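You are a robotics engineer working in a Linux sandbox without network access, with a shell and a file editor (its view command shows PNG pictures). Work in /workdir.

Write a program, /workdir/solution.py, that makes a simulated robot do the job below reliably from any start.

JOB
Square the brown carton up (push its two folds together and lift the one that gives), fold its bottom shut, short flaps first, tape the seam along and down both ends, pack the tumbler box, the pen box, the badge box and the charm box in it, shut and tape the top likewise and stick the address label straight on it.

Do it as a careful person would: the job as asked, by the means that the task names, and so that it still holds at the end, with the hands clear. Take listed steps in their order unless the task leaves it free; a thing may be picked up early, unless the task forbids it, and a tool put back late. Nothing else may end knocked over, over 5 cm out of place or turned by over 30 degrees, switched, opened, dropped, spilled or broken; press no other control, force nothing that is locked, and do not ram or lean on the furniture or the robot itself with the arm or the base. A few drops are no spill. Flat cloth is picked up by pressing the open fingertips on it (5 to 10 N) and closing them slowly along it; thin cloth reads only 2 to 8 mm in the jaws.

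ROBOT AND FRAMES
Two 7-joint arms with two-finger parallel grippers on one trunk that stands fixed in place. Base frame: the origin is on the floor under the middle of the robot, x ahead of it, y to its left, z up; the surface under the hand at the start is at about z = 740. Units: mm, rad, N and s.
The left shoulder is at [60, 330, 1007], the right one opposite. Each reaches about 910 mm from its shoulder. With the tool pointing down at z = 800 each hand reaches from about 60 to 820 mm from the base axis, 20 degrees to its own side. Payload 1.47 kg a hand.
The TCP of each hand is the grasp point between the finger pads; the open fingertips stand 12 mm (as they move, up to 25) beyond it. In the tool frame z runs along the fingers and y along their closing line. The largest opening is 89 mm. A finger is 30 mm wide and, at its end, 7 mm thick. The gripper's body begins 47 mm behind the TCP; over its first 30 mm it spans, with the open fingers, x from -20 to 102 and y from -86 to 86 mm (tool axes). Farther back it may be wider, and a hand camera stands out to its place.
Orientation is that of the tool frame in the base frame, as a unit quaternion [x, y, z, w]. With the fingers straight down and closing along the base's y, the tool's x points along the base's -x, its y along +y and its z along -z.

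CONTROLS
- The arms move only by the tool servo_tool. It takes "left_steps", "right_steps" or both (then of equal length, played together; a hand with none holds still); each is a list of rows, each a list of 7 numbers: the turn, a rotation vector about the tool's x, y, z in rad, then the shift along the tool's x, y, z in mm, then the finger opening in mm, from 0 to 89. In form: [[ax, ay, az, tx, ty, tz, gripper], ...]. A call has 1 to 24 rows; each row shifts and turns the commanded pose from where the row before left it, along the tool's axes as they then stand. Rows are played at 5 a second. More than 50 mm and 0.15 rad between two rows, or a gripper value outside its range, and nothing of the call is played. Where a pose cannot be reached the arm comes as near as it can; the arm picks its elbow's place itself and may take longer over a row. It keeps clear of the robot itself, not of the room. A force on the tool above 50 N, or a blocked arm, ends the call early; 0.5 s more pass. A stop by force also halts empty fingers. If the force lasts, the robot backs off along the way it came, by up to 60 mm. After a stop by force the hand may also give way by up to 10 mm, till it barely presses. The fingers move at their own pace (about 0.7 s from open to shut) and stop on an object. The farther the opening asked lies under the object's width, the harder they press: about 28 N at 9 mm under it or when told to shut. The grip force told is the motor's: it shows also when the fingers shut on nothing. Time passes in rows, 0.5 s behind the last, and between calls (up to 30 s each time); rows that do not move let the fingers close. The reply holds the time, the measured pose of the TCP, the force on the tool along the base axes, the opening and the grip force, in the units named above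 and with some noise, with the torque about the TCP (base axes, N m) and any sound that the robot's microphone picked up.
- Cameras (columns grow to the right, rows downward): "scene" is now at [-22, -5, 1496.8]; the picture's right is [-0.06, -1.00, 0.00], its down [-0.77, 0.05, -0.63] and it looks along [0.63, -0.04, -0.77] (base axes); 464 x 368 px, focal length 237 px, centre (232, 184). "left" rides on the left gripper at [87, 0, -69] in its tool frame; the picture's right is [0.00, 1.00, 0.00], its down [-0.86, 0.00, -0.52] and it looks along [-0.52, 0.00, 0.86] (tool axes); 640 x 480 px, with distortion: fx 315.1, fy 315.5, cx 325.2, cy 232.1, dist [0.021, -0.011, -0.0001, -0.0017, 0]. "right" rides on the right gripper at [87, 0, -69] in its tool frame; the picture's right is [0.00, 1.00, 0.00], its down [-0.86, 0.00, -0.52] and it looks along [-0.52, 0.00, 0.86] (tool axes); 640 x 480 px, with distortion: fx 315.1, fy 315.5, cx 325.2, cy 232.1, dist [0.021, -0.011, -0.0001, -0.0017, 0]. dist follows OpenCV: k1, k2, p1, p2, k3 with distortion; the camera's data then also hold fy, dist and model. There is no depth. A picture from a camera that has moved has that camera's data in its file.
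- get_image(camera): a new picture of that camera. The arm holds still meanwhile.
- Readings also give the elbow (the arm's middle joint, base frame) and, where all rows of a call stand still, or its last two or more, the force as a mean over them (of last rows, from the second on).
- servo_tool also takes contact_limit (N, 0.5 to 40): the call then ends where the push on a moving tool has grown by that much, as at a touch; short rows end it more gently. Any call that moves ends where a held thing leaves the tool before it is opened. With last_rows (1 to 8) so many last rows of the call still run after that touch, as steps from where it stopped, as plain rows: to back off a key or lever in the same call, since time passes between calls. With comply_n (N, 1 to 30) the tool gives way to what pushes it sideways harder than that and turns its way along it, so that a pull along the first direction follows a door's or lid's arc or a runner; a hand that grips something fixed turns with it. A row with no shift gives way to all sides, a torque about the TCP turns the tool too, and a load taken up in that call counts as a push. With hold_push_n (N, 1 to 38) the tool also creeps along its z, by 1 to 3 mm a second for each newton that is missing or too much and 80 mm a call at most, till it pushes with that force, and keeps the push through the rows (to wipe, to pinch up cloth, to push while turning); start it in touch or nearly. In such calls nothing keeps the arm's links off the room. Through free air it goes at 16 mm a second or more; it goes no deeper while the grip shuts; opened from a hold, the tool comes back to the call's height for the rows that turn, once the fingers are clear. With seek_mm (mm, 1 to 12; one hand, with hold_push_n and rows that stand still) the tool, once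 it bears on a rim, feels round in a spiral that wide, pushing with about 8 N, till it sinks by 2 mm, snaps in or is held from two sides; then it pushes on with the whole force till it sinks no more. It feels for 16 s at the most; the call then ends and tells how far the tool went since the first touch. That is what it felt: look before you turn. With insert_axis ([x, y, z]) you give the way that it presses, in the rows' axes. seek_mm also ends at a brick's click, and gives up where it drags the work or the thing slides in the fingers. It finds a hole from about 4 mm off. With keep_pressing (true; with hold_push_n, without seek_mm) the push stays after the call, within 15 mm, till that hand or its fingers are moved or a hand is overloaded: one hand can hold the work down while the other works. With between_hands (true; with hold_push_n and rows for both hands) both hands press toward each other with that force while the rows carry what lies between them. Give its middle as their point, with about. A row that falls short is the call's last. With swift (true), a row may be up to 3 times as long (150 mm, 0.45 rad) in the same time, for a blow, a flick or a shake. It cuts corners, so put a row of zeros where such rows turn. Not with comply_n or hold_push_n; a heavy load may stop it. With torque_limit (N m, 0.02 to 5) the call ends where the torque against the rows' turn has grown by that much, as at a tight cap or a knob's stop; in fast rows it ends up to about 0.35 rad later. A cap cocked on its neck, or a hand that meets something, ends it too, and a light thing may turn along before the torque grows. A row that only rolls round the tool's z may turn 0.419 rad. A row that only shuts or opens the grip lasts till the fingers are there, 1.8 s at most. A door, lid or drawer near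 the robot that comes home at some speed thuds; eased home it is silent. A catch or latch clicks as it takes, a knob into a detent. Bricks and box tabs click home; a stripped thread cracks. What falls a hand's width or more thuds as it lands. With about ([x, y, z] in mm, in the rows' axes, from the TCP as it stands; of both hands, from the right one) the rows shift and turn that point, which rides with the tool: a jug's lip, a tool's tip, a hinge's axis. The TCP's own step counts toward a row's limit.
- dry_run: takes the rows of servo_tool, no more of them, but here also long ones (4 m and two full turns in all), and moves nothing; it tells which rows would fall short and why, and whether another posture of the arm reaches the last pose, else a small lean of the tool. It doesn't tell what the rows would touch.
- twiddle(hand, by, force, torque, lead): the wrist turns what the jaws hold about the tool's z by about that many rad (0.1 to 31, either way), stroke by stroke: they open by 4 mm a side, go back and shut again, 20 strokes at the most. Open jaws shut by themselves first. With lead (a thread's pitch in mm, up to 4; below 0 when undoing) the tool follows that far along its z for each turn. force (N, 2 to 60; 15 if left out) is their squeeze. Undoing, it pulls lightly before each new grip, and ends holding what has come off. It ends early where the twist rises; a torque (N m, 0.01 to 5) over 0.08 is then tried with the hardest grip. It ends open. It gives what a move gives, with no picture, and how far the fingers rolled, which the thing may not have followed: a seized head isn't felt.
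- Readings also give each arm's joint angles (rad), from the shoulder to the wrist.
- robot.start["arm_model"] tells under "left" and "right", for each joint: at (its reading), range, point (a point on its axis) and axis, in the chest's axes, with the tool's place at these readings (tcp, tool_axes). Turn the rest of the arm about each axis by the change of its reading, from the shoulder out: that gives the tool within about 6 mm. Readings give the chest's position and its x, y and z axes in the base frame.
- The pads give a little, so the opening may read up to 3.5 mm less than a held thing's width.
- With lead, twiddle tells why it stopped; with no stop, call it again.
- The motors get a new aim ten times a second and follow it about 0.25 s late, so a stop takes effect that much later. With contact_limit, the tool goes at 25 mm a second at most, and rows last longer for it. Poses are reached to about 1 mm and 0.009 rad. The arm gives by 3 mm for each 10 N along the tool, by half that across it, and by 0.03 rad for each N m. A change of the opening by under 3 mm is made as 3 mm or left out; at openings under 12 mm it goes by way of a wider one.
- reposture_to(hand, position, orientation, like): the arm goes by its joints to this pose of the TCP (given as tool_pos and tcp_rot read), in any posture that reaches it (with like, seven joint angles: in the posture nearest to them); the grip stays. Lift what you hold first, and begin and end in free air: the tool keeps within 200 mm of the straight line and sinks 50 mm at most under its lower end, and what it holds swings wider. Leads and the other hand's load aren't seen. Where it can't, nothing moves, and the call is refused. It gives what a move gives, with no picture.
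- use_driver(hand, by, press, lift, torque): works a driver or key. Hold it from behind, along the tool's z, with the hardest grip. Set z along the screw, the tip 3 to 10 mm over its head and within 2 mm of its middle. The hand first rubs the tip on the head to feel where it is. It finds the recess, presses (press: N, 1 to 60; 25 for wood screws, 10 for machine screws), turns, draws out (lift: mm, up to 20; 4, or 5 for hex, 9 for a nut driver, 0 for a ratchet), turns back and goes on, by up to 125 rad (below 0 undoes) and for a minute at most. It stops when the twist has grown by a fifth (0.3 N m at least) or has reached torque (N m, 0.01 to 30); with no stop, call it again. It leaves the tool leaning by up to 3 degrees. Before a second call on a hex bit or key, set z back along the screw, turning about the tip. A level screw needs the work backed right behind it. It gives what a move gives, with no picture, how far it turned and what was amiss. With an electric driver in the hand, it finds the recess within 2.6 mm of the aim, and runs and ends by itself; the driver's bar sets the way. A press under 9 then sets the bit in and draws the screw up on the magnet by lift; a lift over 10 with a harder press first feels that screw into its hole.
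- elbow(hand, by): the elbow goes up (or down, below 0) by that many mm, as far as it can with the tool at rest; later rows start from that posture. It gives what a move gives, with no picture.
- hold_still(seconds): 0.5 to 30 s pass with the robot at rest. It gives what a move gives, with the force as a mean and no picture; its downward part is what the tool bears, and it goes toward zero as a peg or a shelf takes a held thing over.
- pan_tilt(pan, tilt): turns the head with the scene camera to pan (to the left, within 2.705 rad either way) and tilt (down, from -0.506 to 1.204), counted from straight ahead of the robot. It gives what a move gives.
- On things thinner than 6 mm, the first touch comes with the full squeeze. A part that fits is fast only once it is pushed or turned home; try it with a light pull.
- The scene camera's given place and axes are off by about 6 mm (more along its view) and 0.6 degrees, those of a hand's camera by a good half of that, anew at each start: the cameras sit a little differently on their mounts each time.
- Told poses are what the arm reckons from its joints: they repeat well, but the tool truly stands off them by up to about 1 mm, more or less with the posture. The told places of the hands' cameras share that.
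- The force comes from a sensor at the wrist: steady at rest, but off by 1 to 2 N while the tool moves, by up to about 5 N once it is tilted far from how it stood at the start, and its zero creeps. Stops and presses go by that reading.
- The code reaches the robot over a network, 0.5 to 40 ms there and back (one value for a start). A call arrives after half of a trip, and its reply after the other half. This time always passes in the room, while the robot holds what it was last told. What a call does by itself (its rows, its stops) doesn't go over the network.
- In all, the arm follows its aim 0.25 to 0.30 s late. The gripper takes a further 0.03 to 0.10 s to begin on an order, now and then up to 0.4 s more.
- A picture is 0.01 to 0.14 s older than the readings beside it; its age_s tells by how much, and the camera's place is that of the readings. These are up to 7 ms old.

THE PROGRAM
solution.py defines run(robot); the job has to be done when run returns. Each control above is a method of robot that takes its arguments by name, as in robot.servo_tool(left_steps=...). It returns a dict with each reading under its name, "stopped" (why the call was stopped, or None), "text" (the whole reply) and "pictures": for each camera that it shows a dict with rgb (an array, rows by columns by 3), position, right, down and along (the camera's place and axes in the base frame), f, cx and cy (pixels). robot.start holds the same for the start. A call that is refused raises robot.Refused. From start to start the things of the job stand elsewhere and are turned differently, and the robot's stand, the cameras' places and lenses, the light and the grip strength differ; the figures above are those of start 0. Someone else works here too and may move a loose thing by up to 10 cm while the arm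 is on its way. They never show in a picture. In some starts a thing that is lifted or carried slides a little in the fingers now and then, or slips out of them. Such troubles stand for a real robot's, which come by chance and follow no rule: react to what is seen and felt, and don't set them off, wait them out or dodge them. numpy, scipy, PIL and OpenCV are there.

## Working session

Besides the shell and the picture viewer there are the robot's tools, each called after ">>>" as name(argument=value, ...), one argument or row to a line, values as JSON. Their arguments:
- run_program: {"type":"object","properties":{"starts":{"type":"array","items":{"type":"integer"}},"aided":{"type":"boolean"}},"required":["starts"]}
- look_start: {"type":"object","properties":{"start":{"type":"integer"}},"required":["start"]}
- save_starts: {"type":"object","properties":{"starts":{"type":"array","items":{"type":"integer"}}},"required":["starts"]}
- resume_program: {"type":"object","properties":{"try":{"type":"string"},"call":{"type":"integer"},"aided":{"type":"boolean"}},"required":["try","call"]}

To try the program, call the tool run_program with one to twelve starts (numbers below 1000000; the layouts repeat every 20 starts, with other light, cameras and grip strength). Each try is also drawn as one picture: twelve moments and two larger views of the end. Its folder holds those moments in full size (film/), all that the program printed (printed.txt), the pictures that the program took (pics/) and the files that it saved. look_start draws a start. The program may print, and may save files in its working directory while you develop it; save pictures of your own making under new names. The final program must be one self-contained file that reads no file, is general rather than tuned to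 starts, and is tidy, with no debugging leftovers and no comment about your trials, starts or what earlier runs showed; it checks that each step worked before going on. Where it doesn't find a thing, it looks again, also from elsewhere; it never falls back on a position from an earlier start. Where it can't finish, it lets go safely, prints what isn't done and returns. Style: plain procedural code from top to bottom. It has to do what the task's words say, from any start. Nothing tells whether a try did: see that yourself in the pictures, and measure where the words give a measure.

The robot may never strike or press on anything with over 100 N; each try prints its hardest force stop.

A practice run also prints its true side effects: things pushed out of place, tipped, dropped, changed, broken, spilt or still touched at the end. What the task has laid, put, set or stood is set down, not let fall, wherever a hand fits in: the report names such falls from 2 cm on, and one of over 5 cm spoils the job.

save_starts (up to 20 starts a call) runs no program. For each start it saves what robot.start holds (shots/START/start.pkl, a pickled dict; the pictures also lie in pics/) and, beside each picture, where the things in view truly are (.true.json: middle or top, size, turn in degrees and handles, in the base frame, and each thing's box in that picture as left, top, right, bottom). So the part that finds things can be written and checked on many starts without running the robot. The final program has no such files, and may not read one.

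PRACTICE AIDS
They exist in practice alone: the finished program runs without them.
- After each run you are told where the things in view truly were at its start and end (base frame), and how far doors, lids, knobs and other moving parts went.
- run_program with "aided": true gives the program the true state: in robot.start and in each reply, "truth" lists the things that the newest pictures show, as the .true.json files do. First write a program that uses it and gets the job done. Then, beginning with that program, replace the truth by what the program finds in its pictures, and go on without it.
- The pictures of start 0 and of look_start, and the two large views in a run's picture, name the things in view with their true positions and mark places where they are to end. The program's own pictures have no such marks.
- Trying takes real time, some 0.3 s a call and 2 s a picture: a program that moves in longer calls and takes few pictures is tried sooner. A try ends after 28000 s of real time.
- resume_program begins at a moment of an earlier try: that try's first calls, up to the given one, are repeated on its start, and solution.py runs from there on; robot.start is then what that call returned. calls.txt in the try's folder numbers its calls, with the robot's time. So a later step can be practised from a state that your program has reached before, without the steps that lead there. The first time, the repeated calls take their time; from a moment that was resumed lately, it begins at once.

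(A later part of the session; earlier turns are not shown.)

```bash
cd /workdir; cat src/p3_find.py src/p4_boxes.py
```

```text
# ---------------------------------------------------------------- finding things

BOXES = {'tumbler box': (160, 56, 56), 'pen box': (155, 32, 24), 'badge box': (56, 56, 30), 'charm box': (70, 48, 24)}
FLAT = (410, 272, 13)
LENGTH, WIDTH = 247, 177
LABEL = (114, 76)


def solid(size):
    return size, [(cuboid(size), 1)]


def forms_of(name):
    """The ways in which a thing can show, each a size and a shape."""
    if name == 'carton':
        return state['carton forms']
    if name == 'gun':
        hub = np.array([np.array([33.5, 12, 57]) + 36 * heading(angle) for angle in range(0, 360, 15)])
        return [((310, 126, 60), [(cuboid((123, 19, 31), (-87, -13), 16), 1), (hub, 1)])]
    if name == 'label block':
        return [((117, 104, 92), [(cuboid((58, 96, 89)), 1), (cuboid((76, 116, 12)), 1), (cuboid((117, 78, 0), foot=90), 0)])]
    a, b, c = BOXES[name]
    return [solid(size) for size in dict.fromkeys([(a, b, c), (a, c, b), (b, c, a)])]


def spot(view, name):
    """The best match of a thing in a picture as a block, or None."""
    sizes, shapes = zip(*forms_of(name))
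    turns = range(0, 360 if name == 'gun' else 180, 45)
    places = blobs(view, name, sizes[0][2] / 2)[:3 if name in ('gun', 'label block') else 1]
    matches = [match(view, name, shapes, place, turns) for place in places]
    matches = [found for found in matches if found['seen'] > 0.15 and on_table(found['at'])]
    if not matches:
        return None
    best = max(matches, key=lambda found: found['sum'] * found['seen'])
    return dict(block(best['at'], best['turn'], sizes[best['shape']]), form=best['shape'],
                clear=best['whole'] and best['seen'] > 0.7)


def viewpoint(target, distance, side, tilt):
    """The pose from which the hand's camera sees a target, a little above its picture's middle."""
    axes = frame(heading(side) * sin(tilt + 24) - Z * cos(tilt + 24), heading(side))
    return target - distance * (heading(side) * sin(tilt) - Z * cos(tilt)) - axes @ CAMERA_AT, axes, 89


def look(hand, target, distance, tilt=0, aside=0):
    """A picture from as near to that tilt as the arm and the things around allow."""
    side = bearing(target - shoulder(hand)) + aside
    tilts = [*range(tilt, 60, 5), *range(tilt - 5, -30, -5)]
    poses = [viewpoint(target, distance + more, side, other) for more in (0, 80) for other in tilts]
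    for pose in poses:
        if 300 < stretch(hand, pose) < 680 and clearance([pose], others()) > 30:
            make_way(hand, pose)
            travel(hand, pose)
            break
    return picture(hand)


def make_way(hand, *poses):
    """Parks the other hand if it is near these poses and not at work."""
    other = HANDS[hand == 'left']
    forearm = np.linspace(aim(other)[0], reading(other, 'elbow'), 6)
    near = min(np.linalg.norm(forearm - pose[0], axis=1).min() for pose in poses) < 400
    if near and np.linalg.norm(force(other)) < 5:
        park(other)


def nearer_hand(place):
    return 'left' if place[1] > -60 else 'right'


def search_places():
    near, left = state['table']
    return [np.array([near + x, left - y, TABLE]) for y in (230, 600, 970) for x in (400, 150)]


def find(name):
    """Looks where a thing was last, then where the head camera shows it, then all over the table."""
    height = forms_of(name)[0][0][2]
    distance, tilt = {'carton': (400 if height < 50 else 310, 0), 'label block': (280, 25)}.get(name, (330, 0))
    for target in ([things[name]['at']] if name in things else []) + [None] + search_places():
        if target is None:
            found = spot(picture('scene'), name)
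            if not found:
                continue
            target = found['at']
        for aside in (0, 0, 50, -50):
            view = look(nearer_hand(target), point(target, TABLE + height), distance, tilt, aside)
            found = spot(view, name)
            if not found:
                break
            things[name] = found
            if found['clear'] and np.linalg.norm(found['at'] - target) < 60:
                return view
            target = found['at']
    raise RuntimeError('the %s was not found' % name)


def find_flat_carton():
    """Its heading points to the fold that lies 170 mm from the slot in the upper layer."""
    state['carton forms'] = [solid(FLAT)]
    view = find('carton')
    carton = things['carton']
    along, across = heading(carton['turn']), heading(carton['turn'] + 90)
    lines = np.array([[carton['at'] + 12 * Z + a * along + b * across for b in np.r_[-128:-58:4, 58:128:4]]
                      for a in np.r_[-47:-22, 23:48]])
    light = sample(view, view['value'], lines).mean(1).reshape(2, -1)
    darkness = 1 - light.min(1) / np.median(light, axis=1)
    carton['turn'] = 90 + wrap(carton['turn'] + 180 * (darkness[0] > darkness[1]) - 90)


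def true_up_camera():
    """Two looks at the carton from opposite sides tell how far the right camera sits off its given place."""
    carton, places = things['carton'], []
    for aside in (90, -90):
        found = spot(look('right', carton['at'] + carton['size'][2] * Z, 300, 0, aside), 'carton')
        places += [found['at']] if found and found['clear'] else []
    if len(places) == 2 and np.linalg.norm(places[1] - places[0]) < 25:
        state['camera_error']['right'] += measured('right')[1].T @ (places[1] - places[0]) / 2
        carton['at'] = np.mean(places, axis=0)


def survey():
    """Finds the table and all that stands on it."""
    for hand in HANDS:
        park(hand)
    view = picture('scene')
    near, left = state['table'] = find_table(view)
    state['fixtures'] = [block((near + 660 + step / 2, left - 620), 0, (400 - step, 460, 45 + 1.4 * step))
                         for step in range(0, 170, 32)]       # the poster that leans at the back
    state['carton forms'] = [solid(FLAT)]
    for name in ('carton', 'gun', 'label block', *BOXES):
        found = spot(view, name)
        if found:
            things[name] = found
    find('gun')
    find_flat_carton()
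    find('label block')
    view = look('left', np.array([near + 290, left - 280, TABLE]), 430)
    for name in BOXES:
        found = spot(view, name)
        if found and found['clear']:
            things[name] = found
        else:
            find(name)


# ---------------------------------------------------------------- carrying boxes

def grip_on(box, grasp, wider=0):
    """A grasp is the camera's side from the box's heading, the lean and the shift toward that side."""
    side, lean, shift = grasp
    toward = heading(box['turn'] + side)
    axes = frame(-Z * cos(lean) - toward * sin(lean), toward)
    width = box['size'][int(side % 180 == 0)]
    tips = box['at'] + shift * toward + (max(4, box['size'][2] - 32) + 15 * abs(sin(lean))) * Z
    return opened(tips_at(tips, axes, width), min(89, width + wider))


def over(pose, height=110):
    return shifted(pose, -height * pose[1][:, 2])


def grasps_of(box):
    for side in (0, 180, 90, 270):
        length, width = box['size'][:2] if side % 180 == 0 else box['size'][1::-1]
        if width < 75:
            for shift in (0, -30, 30, -55, 55) if length > 100 else (0,):
                for lean in (0, -15, 15, -30, -42):
                    yield side, lean, shift


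def grip_room(hand, name, box, grasp):
    """The clearance of a grasp from all other things, or 0 if it is beyond the arm."""
    pose = grip_on(box, grasp, 22)
    if not 300 < max(stretch(hand, pose), stretch(hand, over(pose))) < 700:
        return 0
    return clearance([over(pose, height) for height in (0, 25, 50, 80, 110)], others(name))


def grip_path(box, grasp):
    return [over(grip_on(box, grasp, 22)), grip_on(box, grasp, 22)]


def packing_grasps(name, box):
    """In the carton the camera has to point inward, and the hand has to lean away from the end wall."""
    lean, handy = (0, 70) if box['size'][0] > 100 else (15, -15)
    sides = (0, 180, 90, 270) if box['size'][0] == box['size'][1] else (0, 180)
    grasps = [(side, lean, 0) for side in sides if grip_room('right', name, box, (side, lean, 0)) > 7]
    return sorted(grasps, key=lambda grasp: abs(wrap(box['turn'] + grasp[0] - handy)))


def is_free(name, goal):
    body, (near, left) = points_of(goal), state['table']
    return body[:, 0].min() > near + 20 and body[:, 1].max() < left - 20 and gaps(body, others(name)).min() > 25


def hemmed_in(name, box):
    """Whether the carton, once it stands at the work place, would keep both hands from gripping a box."""
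    carton = [block(state['work place'], WORK_TURN, (LENGTH, WIDTH, 188))]
    return gaps(points_of(box), carton).min() < 75 and not any(
        grip_room(hand, name, box, grasp) > 10 and clearance(filled_in(grip_path(box, grasp)), carton) > 10
        for hand in HANDS for grasp in grasps_of(box))


def plan_move(name):
    """A hand, a grasp and a free place outside the room for the work, within the right hand's reach if possible."""
    box, (near, left) = things[name], state['table']
    options = [(grip_room(hand, name, box, grasp), hand, grasp) for hand in HANDS for grasp in grasps_of(box)]
    options = sorted((option for option in options if option[0] > 5),
                     key=lambda option: abs(option[2][1]) / 10 + abs(option[2][2]) / 20 - min(option[0], 15))
    goals = [block((x, y), turn, box['size']) for x in np.arange(near + 60, near + 430, 30)
             for y in np.arange(-150, left - 60, 30) for turn in range(0, 180, 30)]
    goals.sort(key=lambda goal: abs(np.linalg.norm((goal['at'] - shoulder('right'))[:2]) - 560))
    fallback = None
    for goal in goals if options else []:
        if not is_free(name, goal) or gaps(state['work room'], [goal]).min() < 20 or hemmed_in(name, goal):
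            continue
        handy = packing_grasps(name, goal)
        for _, hand, grasp in options[:12] if handy or not fallback else []:
            if (grip_room(hand, name, goal, grasp) > 10 and reachable(hand, grip_path(box, grasp))
                    and reachable(hand, grip_path(goal, grasp))):
                fallback = hand, grasp, goal
                if handy:
                    return fallback
                break
    return fallback


def plan_slide(name):
    """A hand and the path of its fingertips, on top of a box that cannot be gripped, to a place where it can."""
    box = things[name]
    room = min(8, gaps(points_of(box), others(name)).min() - 1)
    for shift in [distance * heading(toward) for distance in (40, 80, 120, 160, 200) for toward in range(60, 301, 15)]:
        goal = dict(box, at=box['at'] + shift)
        if (not is_free(name, goal) or gaps(points_of(box) + np.linspace(0, shift, 9)[:, None], others(name)).min() < room
                or max(grip_room(hand, name, goal, grasp) for hand in HANDS for grasp in grasps_of(goal)) < 18):
            continue
        options = []
        for hand, lean, aside, camera in itertools.product(HANDS, (15, 30, 45), (0, -35, 35), (0, 90, -90)):
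            outward = bearing(box['at'] - shoulder(hand)) + aside
            axes = frame(heading(outward) * sin(lean) - Z * cos(lean), heading(outward + camera))
            first = tips_on(box['at'] + box['size'][2] * Z, Z, axes, 0)
            path = [shifted(first, 30 * Z), first, shifted(first, shift)]
            if max(stretch(hand, pose) for pose in path) < 700:
                options.append((clearance(filled_in(path), others(name)), hand, path))
        for room_for_hand, hand, path in sorted(options, key=lambda option: -min(option[0], 25))[:4]:
            if room_for_hand > 6 and reachable(hand, path):
                return hand, path
    raise RuntimeError('the %s cannot be reached or has no free place' % name)


def seize(hand, name, grasp, onward):
    """Takes a box after a last look at it. False if it was not there or did not stay in the jaws."""
    box = things[name]
    make_way(hand, grip_on(box, grasp), *onward)
    insist(travel(hand, *grip_path(box, grasp)))
    found = spot(picture(hand), name)
    if not found or found['form'] != box['form'] or np.linalg.norm(found['at'] - box['at']) > 15:
        return False
    period = 90 if box['size'][0] == box['size'][1] else 180
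    if found['clear']:
        box.update(at=found['at'], turn=box['turn'] + wrap(found['turn'] - box['turn'], period))
    grip, width = grip_on(box, grasp, 22), grip_on(box, grasp)[2]
    if not (go(hand, over(grip), over(grip, 25 + box['size'][2] / 2), step=25) or go(hand, grip, contact_limit=8)):
        set_jaws(hand, width - 9)
        grip = opened(grip, width - 9)
        if holds(hand, width) and not go(hand, over(grip, 20), step=7) and not go(hand, over(grip)) and holds(hand, width):
            state['load'][hand] = (points_of(things.pop(name)) - grip[0]) @ grip[1]
            return True
    set_jaws(hand, min(89, width + 22))
    back_off(hand, over(aim(hand)))
    return False


def holds(hand, width):
    return abs(reading(hand, 'width') + 1 - width) < 5 and reading(hand, 'finger_force') > 8


def lower(hand, pose):
    """Lowers what the hand holds till it stands. Gives how far above the pose that was."""
    if not go(hand, shifted(pose, 12 * Z), contact_limit=5):
        go(hand, shifted(pose, -36 * Z), step=1.5, contact_limit=4)
    return measured(hand)[0][2] - pose[0][2]


def release(hand, opening):
    set_jaws(hand, min(89, opening))
    state['load'][hand] = ()


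def carry(name, hand, grasp, goal, entry, slack):
    """Carries a box to a place, which it comes down to from the height entry.

    If it is stopped more than slack above that place, it goes back to where it stood.
    """
    source, width = things[name], grip_on(goal, grasp)[2]
    place = grip_on(goal, grasp, -9)
    above = shifted(place, (entry - goal['at'][2]) * Z)
    if not seize(hand, name, grasp, [above]):
        return
    if (travel(hand, above, place) or not holds(hand, width) or lower(hand, place) > slack) and holds(hand, width):
        back_off(hand, raised(hand, aim(hand), above[0][2]))
        goal, place = source, grip_on(source, grasp, -9)
        above = shifted(place, 70 * Z)
        insist(travel(hand, above, place))
        lower(hand, place)
    release(hand, width + 9)
    back_off(hand, shifted(aim(hand), max(0, above[0][2] + 40 - aim(hand)[0][2]) * Z))
    things[name] = dict(goal, form=source['form'])


def move_aside(name):
    plan = plan_move(name)
    if plan:
        carry(name, *plan, TABLE + 70, 18)
    else:
        hand, (above, first, last) = plan_slide(name)
        make_way(hand, first, last)
        insist(travel(hand, above, first, last))
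        bear_down(hand, first, 7)
        go(hand, shifted(aim(hand), last[0] - first[0]), step=8)
        back_off(hand, shifted(aim(hand), 30 * Z))
        things[name]['at'] = things[name]['at'] + last[0] - first[0]
    find(name)


def clear_work_room(points):
    """Moves the boxes that stand in the room which the next steps need."""
    state['work room'] = points[points[:, 2] < TABLE + 90]
    for _ in range(10):
        in_the_way = [name for name in BOXES if gaps(state['work room'], [things[name]]).min() < 8 or hemmed_in(name, things[name])]
        if not in_the_way:
            return
        move_aside(in_the_way[0])
    raise RuntimeError('the boxes could not be moved out of the way')


# ---------------------------------------------------------------- packing

def in_carton(along, across, height):
    """A point from the carton's middle: along its seam, across it away from the robot, and at a height."""
    carton = things['carton']
    return point(carton['at'] + along * heading(carton['turn']) + across * heading(carton['turn'] - 90), height)


def push_to_near_wall():
    """Slides the tumbler box from the middle of the carton to its near wall, which makes room for the others."""
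    along, across = heading(things['carton']['turn']), heading(things['carton']['turn'] - 90)
    path = [tips_at(in_carton(-33, place, height), frame(-Z * cos(tilt) + across * sin(tilt), along), 0)
            for place, height, tilt in ((52, 960, 20), (52, 810, 20), (52, 785, 20), (42, 782, 14), (34, 778, 6),
                                        (26, 772, 0), (15, 770, -5), (0, 770, -8), (-17, 770, -8), (-8, 775, -4), (0, 980, 0))]
    insist(travel('right', *path))
    if not go('right', path[1], step=15) and not go('right', path[2], contact_limit=6):
        go('right', *path[3:-2], step=5, contact_limit=10)
        back_off('right', path[-2])
    back_off('right', shifted(aim('right'), (1005 - aim('right')[0][2]) * Z))


def inside(name):
    """Whether a box shows within the carton's walls, seen from above."""
    view = look('right', in_carton(0, 0, TABLE + 187), 260)
    floor = np.array([[in_carton(along, across, TABLE + 40) for along in range(-120, 121, 4)] for across in range(-84, 85, 4)])
    return 16 * sample(view, coloured(view, name), floor).sum() > 500


def pack(name, along, height):
    """Sets a box down in the carton; the long ones go to its right end and the small ones to its left."""
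    across = {'tumbler box': -4, 'pen box': 12}.get(name, 0)
    for _ in range(8):
        box = things[name]
        if box['size'][2] > 60:
            raise RuntimeError('the %s stands on end' % name)
        grasp = next((grasp for grasp in packing_grasps(name, box) if reachable('right', grip_path(box, grasp))), None)
        if grasp is None:
            move_aside(name)
            continue
        goal = dict(box, at=in_carton(along, across, height), turn=things['carton']['turn'] - 180 * (along > 0) - grasp[0])
        carry(name, 'right', grasp, goal, TABLE + 220, TABLE + 102 - height - box['size'][2])
        if inside(name):
            return things.pop(name)
        things[name] = box
        find_carton()
        find(name)
    raise RuntimeError('the %s could not be packed' % name)


def pack_boxes():
    floor = TABLE + 7
    state['work room'] = points_of(dict(things['carton'], size=things['carton']['size'] + 20))
    pack('tumbler box', -33, floor)
    push_to_near_wall()
    pack('pen box', -33, floor)
    badge = pack('badge box', 82, floor)
    pack('charm box', 74, floor + badge['size'][2])
    find_carton()
```

```bash
cd /workdir; cat src/p5_carton.py
```

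```text
# ---------------------------------------------------------------- squaring the carton up

STAND_TURN, WORK_TURN = 92, 120
INVERTED, UPRIGHT = TABLE + 188.5, TABLE + 105.5       # the shut upper face, standing on the top flaps and on the bottom


def fixed_things():
    return others('carton', *BOXES)


def erecting_pose(carton, hand, angle, squeeze, sink=0):
    """The left fingertips push the fold that stays down; the right ones lift the other fold, then pull its corner over."""
    along = heading(carton['turn'])
    lean = np.clip(angle - 25, 0, 48) if hand == 'left' else np.clip((angle - 20) * 0.6, 0, 38)
    axes = frame(-Z * cos(lean) - along * sin(lean), heading(carton['turn'] - 90))
    inward = -SIDE[hand] * (along * cos(lean) - Z * sin(lean))
    fold = 208 - 170 * (1 - cos(min(angle, 90)))
    if hand == 'left':
        height = 2.4 + 14 * sin(lean)
        bulge = (3.5 - max(0, height - 3.5) * cos(angle)) / sin(angle) if angle > 25 else 0
        return carton['at'] + (fold - squeeze + bulge) * along + height * Z - 7 * inward - 25 * axes[:, 2], axes, 0
    corner = (fold - 240 - 170 * cos(angle) - 3.5 * sin(angle) + squeeze) * along + (5 + 170 * sin(angle) - sink) * Z
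    return carton['at'] + corner - 12 * inward - 15.5 * axes[:, 2], axes, 0


def erecting_path(carton, hand):
    path = [erecting_pose(carton, hand, angle, 0) for angle in (2, 30, 60, 90) + (110, 130) * (hand == 'right')]
    first = erecting_pose(carton, hand, 2, -10)
    return [shifted(first, 50 * Z), first] + path


def squeeze_pose(hand, place, turn, roll, pitch, half):
    """The open fingertips bear on an end wall, half from the place; roll is about the line between the hands."""
    outward = SIDE[hand] * heading(turn)
    up = spin(heading(turn), roll) @ Z
    axes = frame(-outward * cos(pitch) - up * sin(pitch), up)
    return place + half * outward - 22.5 * axes[:, 2] + 12 * np.sign(pitch) * (up - axes[:, 0]), axes, 45


def air_place():
    return point(state['work place'] + [-35, 10, 0], TABLE + 215)


def standing_stages(place, turn):
    """A quarter turn that stands the lying tube on its top flaps; it is gripped 29.5 mm off its middle."""
    goal = point(state['work place'] + 29.5 * heading(STAND_TURN - 90) - 20 * X, TABLE + 136)
    return ([(point(place, TABLE + height), turn, -40, 25) for height in (118, 190)]
            + [(air_place(), STAND_TURN, roll, 25) for roll in (-40, -10, 20, 50)]
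            + [(goal + height * Z, STAND_TURN, 50, 25) for height in (60, 0)])


def swivelling_stages(place, turn):
    """Turns the standing carton to the heading in which both arms can work on it."""
    return [(point(at, TABLE + height), toward, 0, 35) for at, height, toward in (
        (place, 136, turn), (place, 166, turn), (state['work place'], 166, WORK_TURN), (state['work place'], 136, WORK_TURN))]


def flipping_stages(place, turn):
    """A half turn from the top flaps onto the taped bottom."""
    goal = point(state['work place'], TABLE + 73)
    return ([(point(place, TABLE + height), turn, 180, -35) for height in (116, 166)]
            + [(air_place(), 100, roll, np.interp(roll, [0, 40, 140, 180], [35, 20, -20, -35])) for roll in range(180, -1, -10)]
            + [(goal + height * Z, WORK_TURN, 0, 35) for height in (80, 0)])


def room_at_work_place():
    """Points that the carton and the hands take up low over the table at the work place."""
    place = state['work place']
    flip = flipping_stages(place, WORK_TURN)
    ends = [flip[0], flip[-1], standing_stages(place, WORK_TURN)[-1]]
    hands = swept([squeeze_pose(hand, *stage, half) for hand in HANDS for stage in ends for half in (115, 150)])
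    return np.vstack([hands, points_of(block(place, WORK_TURN, (LENGTH + 20, WIDTH + 20, 187))),
                      points_of(block(place - 20 * X, STAND_TURN, (LENGTH + 20, WIDTH + 20, 187))),
                      points_of(block(air_place(), 100, (LENGTH, 160, 30))) + 35 * Z])


def choose_work_place():
    costs = {}
    for x in range(470, 571, 10):
        for y in range(-260, -149, 10):
            state['work place'] = point((x, y), TABLE)
            room = gaps(room_at_work_place(), fixed_things()).min()
            too_far = stretch('right', squeeze_pose('right', point((x, y), INVERTED + 50), WORK_TURN, 0, 42, 150)) - 690
            costs[x, y] = np.hypot(x - 505, y + 230) + 10 * max(0, 25 - room, too_far, state['table'][0] + 125 - x)
    state['work place'] = point(min(costs, key=costs.get), TABLE)


def tube_of(carton):
    return carton['at'] - 85 * heading(carton['turn'])


def room_for_erecting(carton):
    grips = [squeeze_pose(hand, *standing_stages(tube_of(carton), carton['turn'])[0], half) for hand in HANDS for half in (115, 150)]
    return swept(filled_in(erecting_path(carton, 'left')) + filled_in(erecting_path(carton, 'right')) + grips)


def can_erect(carton, margin):
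    stages = standing_stages(tube_of(carton), carton['turn'])
    return (gaps(room_for_erecting(carton), fixed_things()).min() > 3
            and all(on_table(erecting_pose(carton, hand, 2, 0)[0], 20) and reachable(hand, erecting_path(carton, hand), margin)
                    and reachable(hand, [squeeze_pose(hand, *stage, 115) for stage in stages], margin) for hand in HANDS))


def dragging_paths(way):
    """For each hand, the poses of fingertips that press on the flat carton all the way, as far apart as can be."""
    choices = {hand: [] for hand in HANDS}
    for hand in HANDS:
        for local in [np.array([a, b, 8]) for a in range(-180, 181, 60) for b in range(-110, 111, 55)]:
            places = [stage['at'] + spin(Z, stage['turn']) @ local for stage in way]
            side = unit(point(np.mean(places, axis=0) - shoulder(hand), 0))
            path = [tips_on(place, Z, frame(-Z + 0.45 * side, side), 0) for place in places]
            if (all(on_table(place, 25) and 320 < stretch(hand, pose) < 670 for place, pose in zip(places, path))
                    and clearance(path, fixed_things()) > 15):
                choices[hand].append(path)
    pairs = [(min(a[0][1] - b[0][1] for a, b in zip(left, right)), left, right) for left in choices['left'] for right in choices['right']]
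    pairs = [pair for pair in pairs if pair[0] > 150]
    best = max(pairs, key=lambda pair: np.linalg.norm(pair[1][0][0] - pair[2][0][0]), default=None)
    return best and dict(zip(HANDS, best[1:]))


def plan_drag(carton):
    """The shortest slide and turn to a place where the carton can be squared up, else a part of that turn."""
    near = state['table'][0]
    turns = sorted({carton['turn'] + np.clip(wrap(turn - carton['turn']), -70, 70) for turn in range(70, 121, 10)})
    goals = [block((x, y), turn, FLAT) for x in np.arange(near + 130, near + 280, 20) for y in range(-360, -139, 20) for turn in turns]
    goals.sort(key=lambda goal: np.linalg.norm(goal['at'] - carton['at']) + 2 * abs(goal['turn'] - carton['turn']))
    room = min(15, gaps(points_of(carton), fixed_things()).min() - 1)
    for margin, goal in itertools.product((0.15, 0.1), goals):
        way = [block(carton['at'] + share * (goal['at'] - carton['at']), carton['turn'] + share * (goal['turn'] - carton['turn']), FLAT)
               for share in np.linspace(0, 1, 9)]
        if gaps(np.vstack([points_of(stage) for stage in way]), fixed_things()).min() < room:
            continue
        paths = dragging_paths(way)
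        if paths and (abs(goal['turn'] - 95) > 30 or all(can_erect(dict(goal, turn=goal['turn'] + more), margin) for more in (8, -8, 0))):
            return way, paths
    raise RuntimeError('the flat carton cannot be brought within reach of both hands')


def line_up_carton():
    """Clears the room for the work, and drags the flat carton round if it lies badly for the two hands."""
    for drags in range(6):
        carton = things['carton']
        if can_erect(carton, 0.08 if drags else 0.15):
            clear_work_room(np.vstack([room_at_work_place(), room_for_erecting(carton), points_of(carton)]))
            return
        way, paths = plan_drag(carton)
        clear_work_room(np.vstack([room_at_work_place(), room_for_erecting(way[-1]), *map(points_of, way)]))
        for hand in HANDS:
            insist(travel(hand, shifted(paths[hand][0], 30 * Z), *paths[hand]))
        for hand in HANDS:
            bear_down(hand, paths[hand][0], 13)
        move({hand: [shifted(pose, aim(hand)[0] - paths[hand][0][0]) for pose in paths[hand]] for hand in HANDS}, step=10)
        for hand in HANDS:
            back_off(hand, shifted(aim(hand), 100 * Z))
        find_flat_carton()
    raise RuntimeError('the flat carton could not be lined up')


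def lying_form(angle):
    """The tube on its long wall, with its short walls raised by that angle."""
    shift = -170 * cos(angle) * X
    bottom = cuboid((LENGTH, 272, 0)) - shift / 2
    return (LENGTH + abs(shift[0]), 272, WIDTH), [(np.vstack([bottom, bottom + shift + WIDTH * sin(angle) * Z]), 1)]


def raise_fold(carton):
    """Pushes the two folds together and lifts the right one; False if it did not come up."""
    def pose_of(hand, *stage):
        return erecting_pose(carton, hand, *stage)
    for hand in HANDS:
        insist(travel(hand, *erecting_path(carton, hand)))
    stopped = (both(pose_of, (2, -10), contact_limit=10)
               or both(pose_of, (2, 8), (2.5, 16), (3.5, 16), (5, 15), (7, 13), (10, 10), (14, 7), (20, 5), step=4))
    if not stopped and force('right') @ heading(carton['turn']) < -2.5:
        return not both(pose_of, *[(angle, 4 if angle < 70 else 3) for angle in range(30, 91, 10)], step=12)
    for hand in HANDS:
        back_off(hand, shifted(aim(hand), 20 * SIDE[hand] * heading(carton['turn'])), shifted(aim(hand), 120 * Z))
    return False


def square_up():
    for _ in range(4):
        line_up_carton()
        carton = things['carton']
        find_flat_carton()
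        if np.linalg.norm(things['carton']['at'] - carton['at']) < 15:
            carton = things['carton']
            if raise_fold(carton):
                break
            find_flat_carton()
    else:
        raise RuntimeError('the carton did not open')
    along = heading(carton['turn'])
    things['carton'] = block(tube_of(carton), carton['turn'], (LENGTH, 272, WIDTH))
    go('right', erecting_pose(carton, 'right', 90, 3, 3))
    back_off('left', shifted(aim('left'), 10 * along + 25 * Z), shifted(aim('left'), 110 * along + 200 * Z))
    go('right', *[erecting_pose(carton, 'right', angle, 1, 3) for angle in (100, 110, 120, 129)], step=10)
    wait(15)       # the creases take a set while they are bent past square
    go('right', *[erecting_pose(carton, 'right', angle, -2, -2) for angle in range(120, 69, -10)], step=12)
    back_off('right', shifted(aim('right'), 60 * Z - 50 * along))
    angles = (90, 80, 100, 68, 50, 10)
    state['carton forms'] = [lying_form(angle) for angle in angles]
    find('carton')
    things['carton']['turn'] = 90 + wrap(things['carton']['turn'] - 90, 180)
    if angles[things['carton']['form']] < 60:
        raise RuntimeError('the carton did not stay square')


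def turn_carton(stages, form):
    """Squeezes the carton between both hands, carries it through the stages and sets it down."""
    def pose_of(hand, stage, half=115, height=0):
        return shifted(squeeze_pose(hand, *stage, half), height * Z)
    bring_both(pose_of, (stages[0], 150, 15), *[(stage,) for stage in stages], (stages[-1], 150, 15))
    insist(both(pose_of, (stages[0], 140)) or both(pose_of, (stages[0],), step=4))
    state['carton held'] = min(SIDE[hand] * force(hand) @ heading(stages[0][1]) for hand in HANDS) > 7
    if not state['carton held']:
        raise RuntimeError('the hands found no hold on the carton')
    insist(both(pose_of, *[(stage,) for stage in stages[1:-1]], (stages[-1], 115, 18), step=20, twist=5))
    both(pose_of, (stages[-1], 115, -4), step=2, contact_limit=4)
    release_carton()
    state['carton forms'] = [form]
    things['carton'] = block(*stages[-1][:2], form[0])


def release_carton():
    line = unit(point(aim('left')[0] - aim('right')[0], 0))
    for distance, step in ((14, 3), (22, 20)):
        move({hand: [shifted(aim(hand), distance * SIDE[hand] * line)] for hand in HANDS}, step=step)
    state['carton held'] = False


def find_carton():
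    view = find('carton')
    things['carton']['turn'] = WORK_TURN + wrap(things['carton']['turn'] - WORK_TURN, 180)
    return view


def open_form(height, filling):
    """The carton with its upper flaps standing; what shows inside it, up to the height filling, does not count."""
    size = (LENGTH, WIDTH, height)
    return size, [(cuboid(size), 1), (cuboid((LENGTH - 7, WIDTH - 7, filling)), 0)]


def stand_carton():
    turn_carton(standing_stages(things['carton']['at'], things['carton']['turn']), open_form(271, 0))
    turn_carton(swivelling_stages(state['work place'] - 20 * X, STAND_TURN), open_form(271, 0))
    find_carton()
    true_up_camera()


def flip_carton():
    turn_carton(flipping_stages(things['carton']['at'], things['carton']['turn']), open_form(188, 60))
    find_carton()


# ---------------------------------------------------------------- folding the flaps

def pitched(outward, pitch):
    """Tool axes for a hand that comes from outward, pointing down by pitch, with its camera up."""
    return frame(-outward * cos(pitch) - Z * sin(pitch), Z * cos(pitch) - outward * sin(pitch))


def fold_short_flaps(top):
    """Both hands bend the short flaps past level and hold them there, so that they stay low."""
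    def pose_of(hand, angle, gap=0):
        outward = SIDE[hand] * heading(things['carton']['turn'])
        along, normal = Z * cos(angle) - outward * sin(angle), outward * cos(angle) + Z * sin(angle)
        place = in_carton(121.7 * SIDE[hand], 0, top - 5.5) + 55 * along + (1.75 + gap) * normal
        return tips_on(place, normal, pitched(outward, np.interp(angle, [0, 90, 135], [42, 50, 62])), 50)
    bring_both(pose_of, (0, 25), (0,), (45,), (90,), (110,), (50,), (40, 100))
    stopped = both(pose_of, (0, 5)) or both(pose_of, *[(angle,) for angle in range(10, 91, 10)], step=12)
    down = not stopped and all(force(hand)[2] < 14 for hand in HANDS)
    if down:
        both(pose_of, (100,), (110,), step=5, contact_limit=8)
        wait(12)
    both(pose_of, *[(angle, 3) for angle in range(100, 49, -10)], step=12)
    both(pose_of, (40, 100))
    if not down:
        raise RuntimeError('the short flaps would not go down')


def edge_pose(hand, top, angle, lift=0):
    """The fingertips bear on the free edge of a long flap: the left ones on the near flap, the right ones on the far one."""
    along, across = heading(things['carton']['turn']), heading(things['carton']['turn'] - 90)
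    place, lean = (100, -0.65) if hand == 'left' else (-40, 0.2)
    depth = np.interp(angle, [0, 3, 8, 20, 30, 45, 60, 90], [2.5, 5, 7, 7, 5, 3.2, 2.5, 2])
    edge = in_carton(place, -SIDE[hand] * (86.7 - 85 * sin(angle) + 1.75 * cos(angle)), top - 1.8 + 85 * cos(angle) + 1.75 * sin(angle))
    return tips_on(edge + (lift - depth) * Z, Z, frame(-Z + lean * along, across), 0)


def fold_long_flaps(top):
    """While the right hand keeps the short flaps down, the left folds the near flap; then the right folds the far one."""
    angles = (0, 3, 8, 14, 20, 30, 45, 60, 75, 90)
    paths = {hand: [edge_pose(hand, top, 0, 15)] + [edge_pose(hand, top, angle) for angle in angles] for hand in HANDS}
    keep_down = [(in_carton(0, 35, top + height), frame(-Z, heading(things['carton']['turn'] - 90)), 89) for height in (125, 50, 1.5)]
    insist(travel('right', *keep_down, keep_down[0], *paths['right']))
    insist(travel('left', *paths['left']))
    insist(go('right', keep_down[1]) or go('right', keep_down[2], step=8))
    for hand in HANDS:
        insist(go(hand, *paths[hand], step=6))
        if force(hand)[2] > 15:
            raise RuntimeError('a long flap would not go down')
        if hand == 'left':
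            back_off('right', opened(keep_down[0], 40), edge_pose('right', top, 0, 25))
        wait(5)
        back_off(hand, *[edge_pose(hand, top, angle, 6) for angle in (80, 65, 50, 40)], edge_pose(hand, top, 40, 70))


def folded_form(top):
    """The carton with its long flaps sprung half open again."""
    height = top - TABLE
    flaps = [np.vstack([cuboid((240, 0, 0), (0, 87 * side), height), cuboid((240, 0, 0), (0, 20 * side), height + 52)])
             for side in (-1, 1)]
    return (LENGTH, WIDTH, height + 60), [(part, 1) for part in [cuboid((LENGTH, WIDTH, height - 2))] + flaps]


def fold_flaps(top):
    fold_short_flaps(top)
    fold_long_flaps(top)
    state['carton forms'] = [folded_form(top)]
    find_carton()
```

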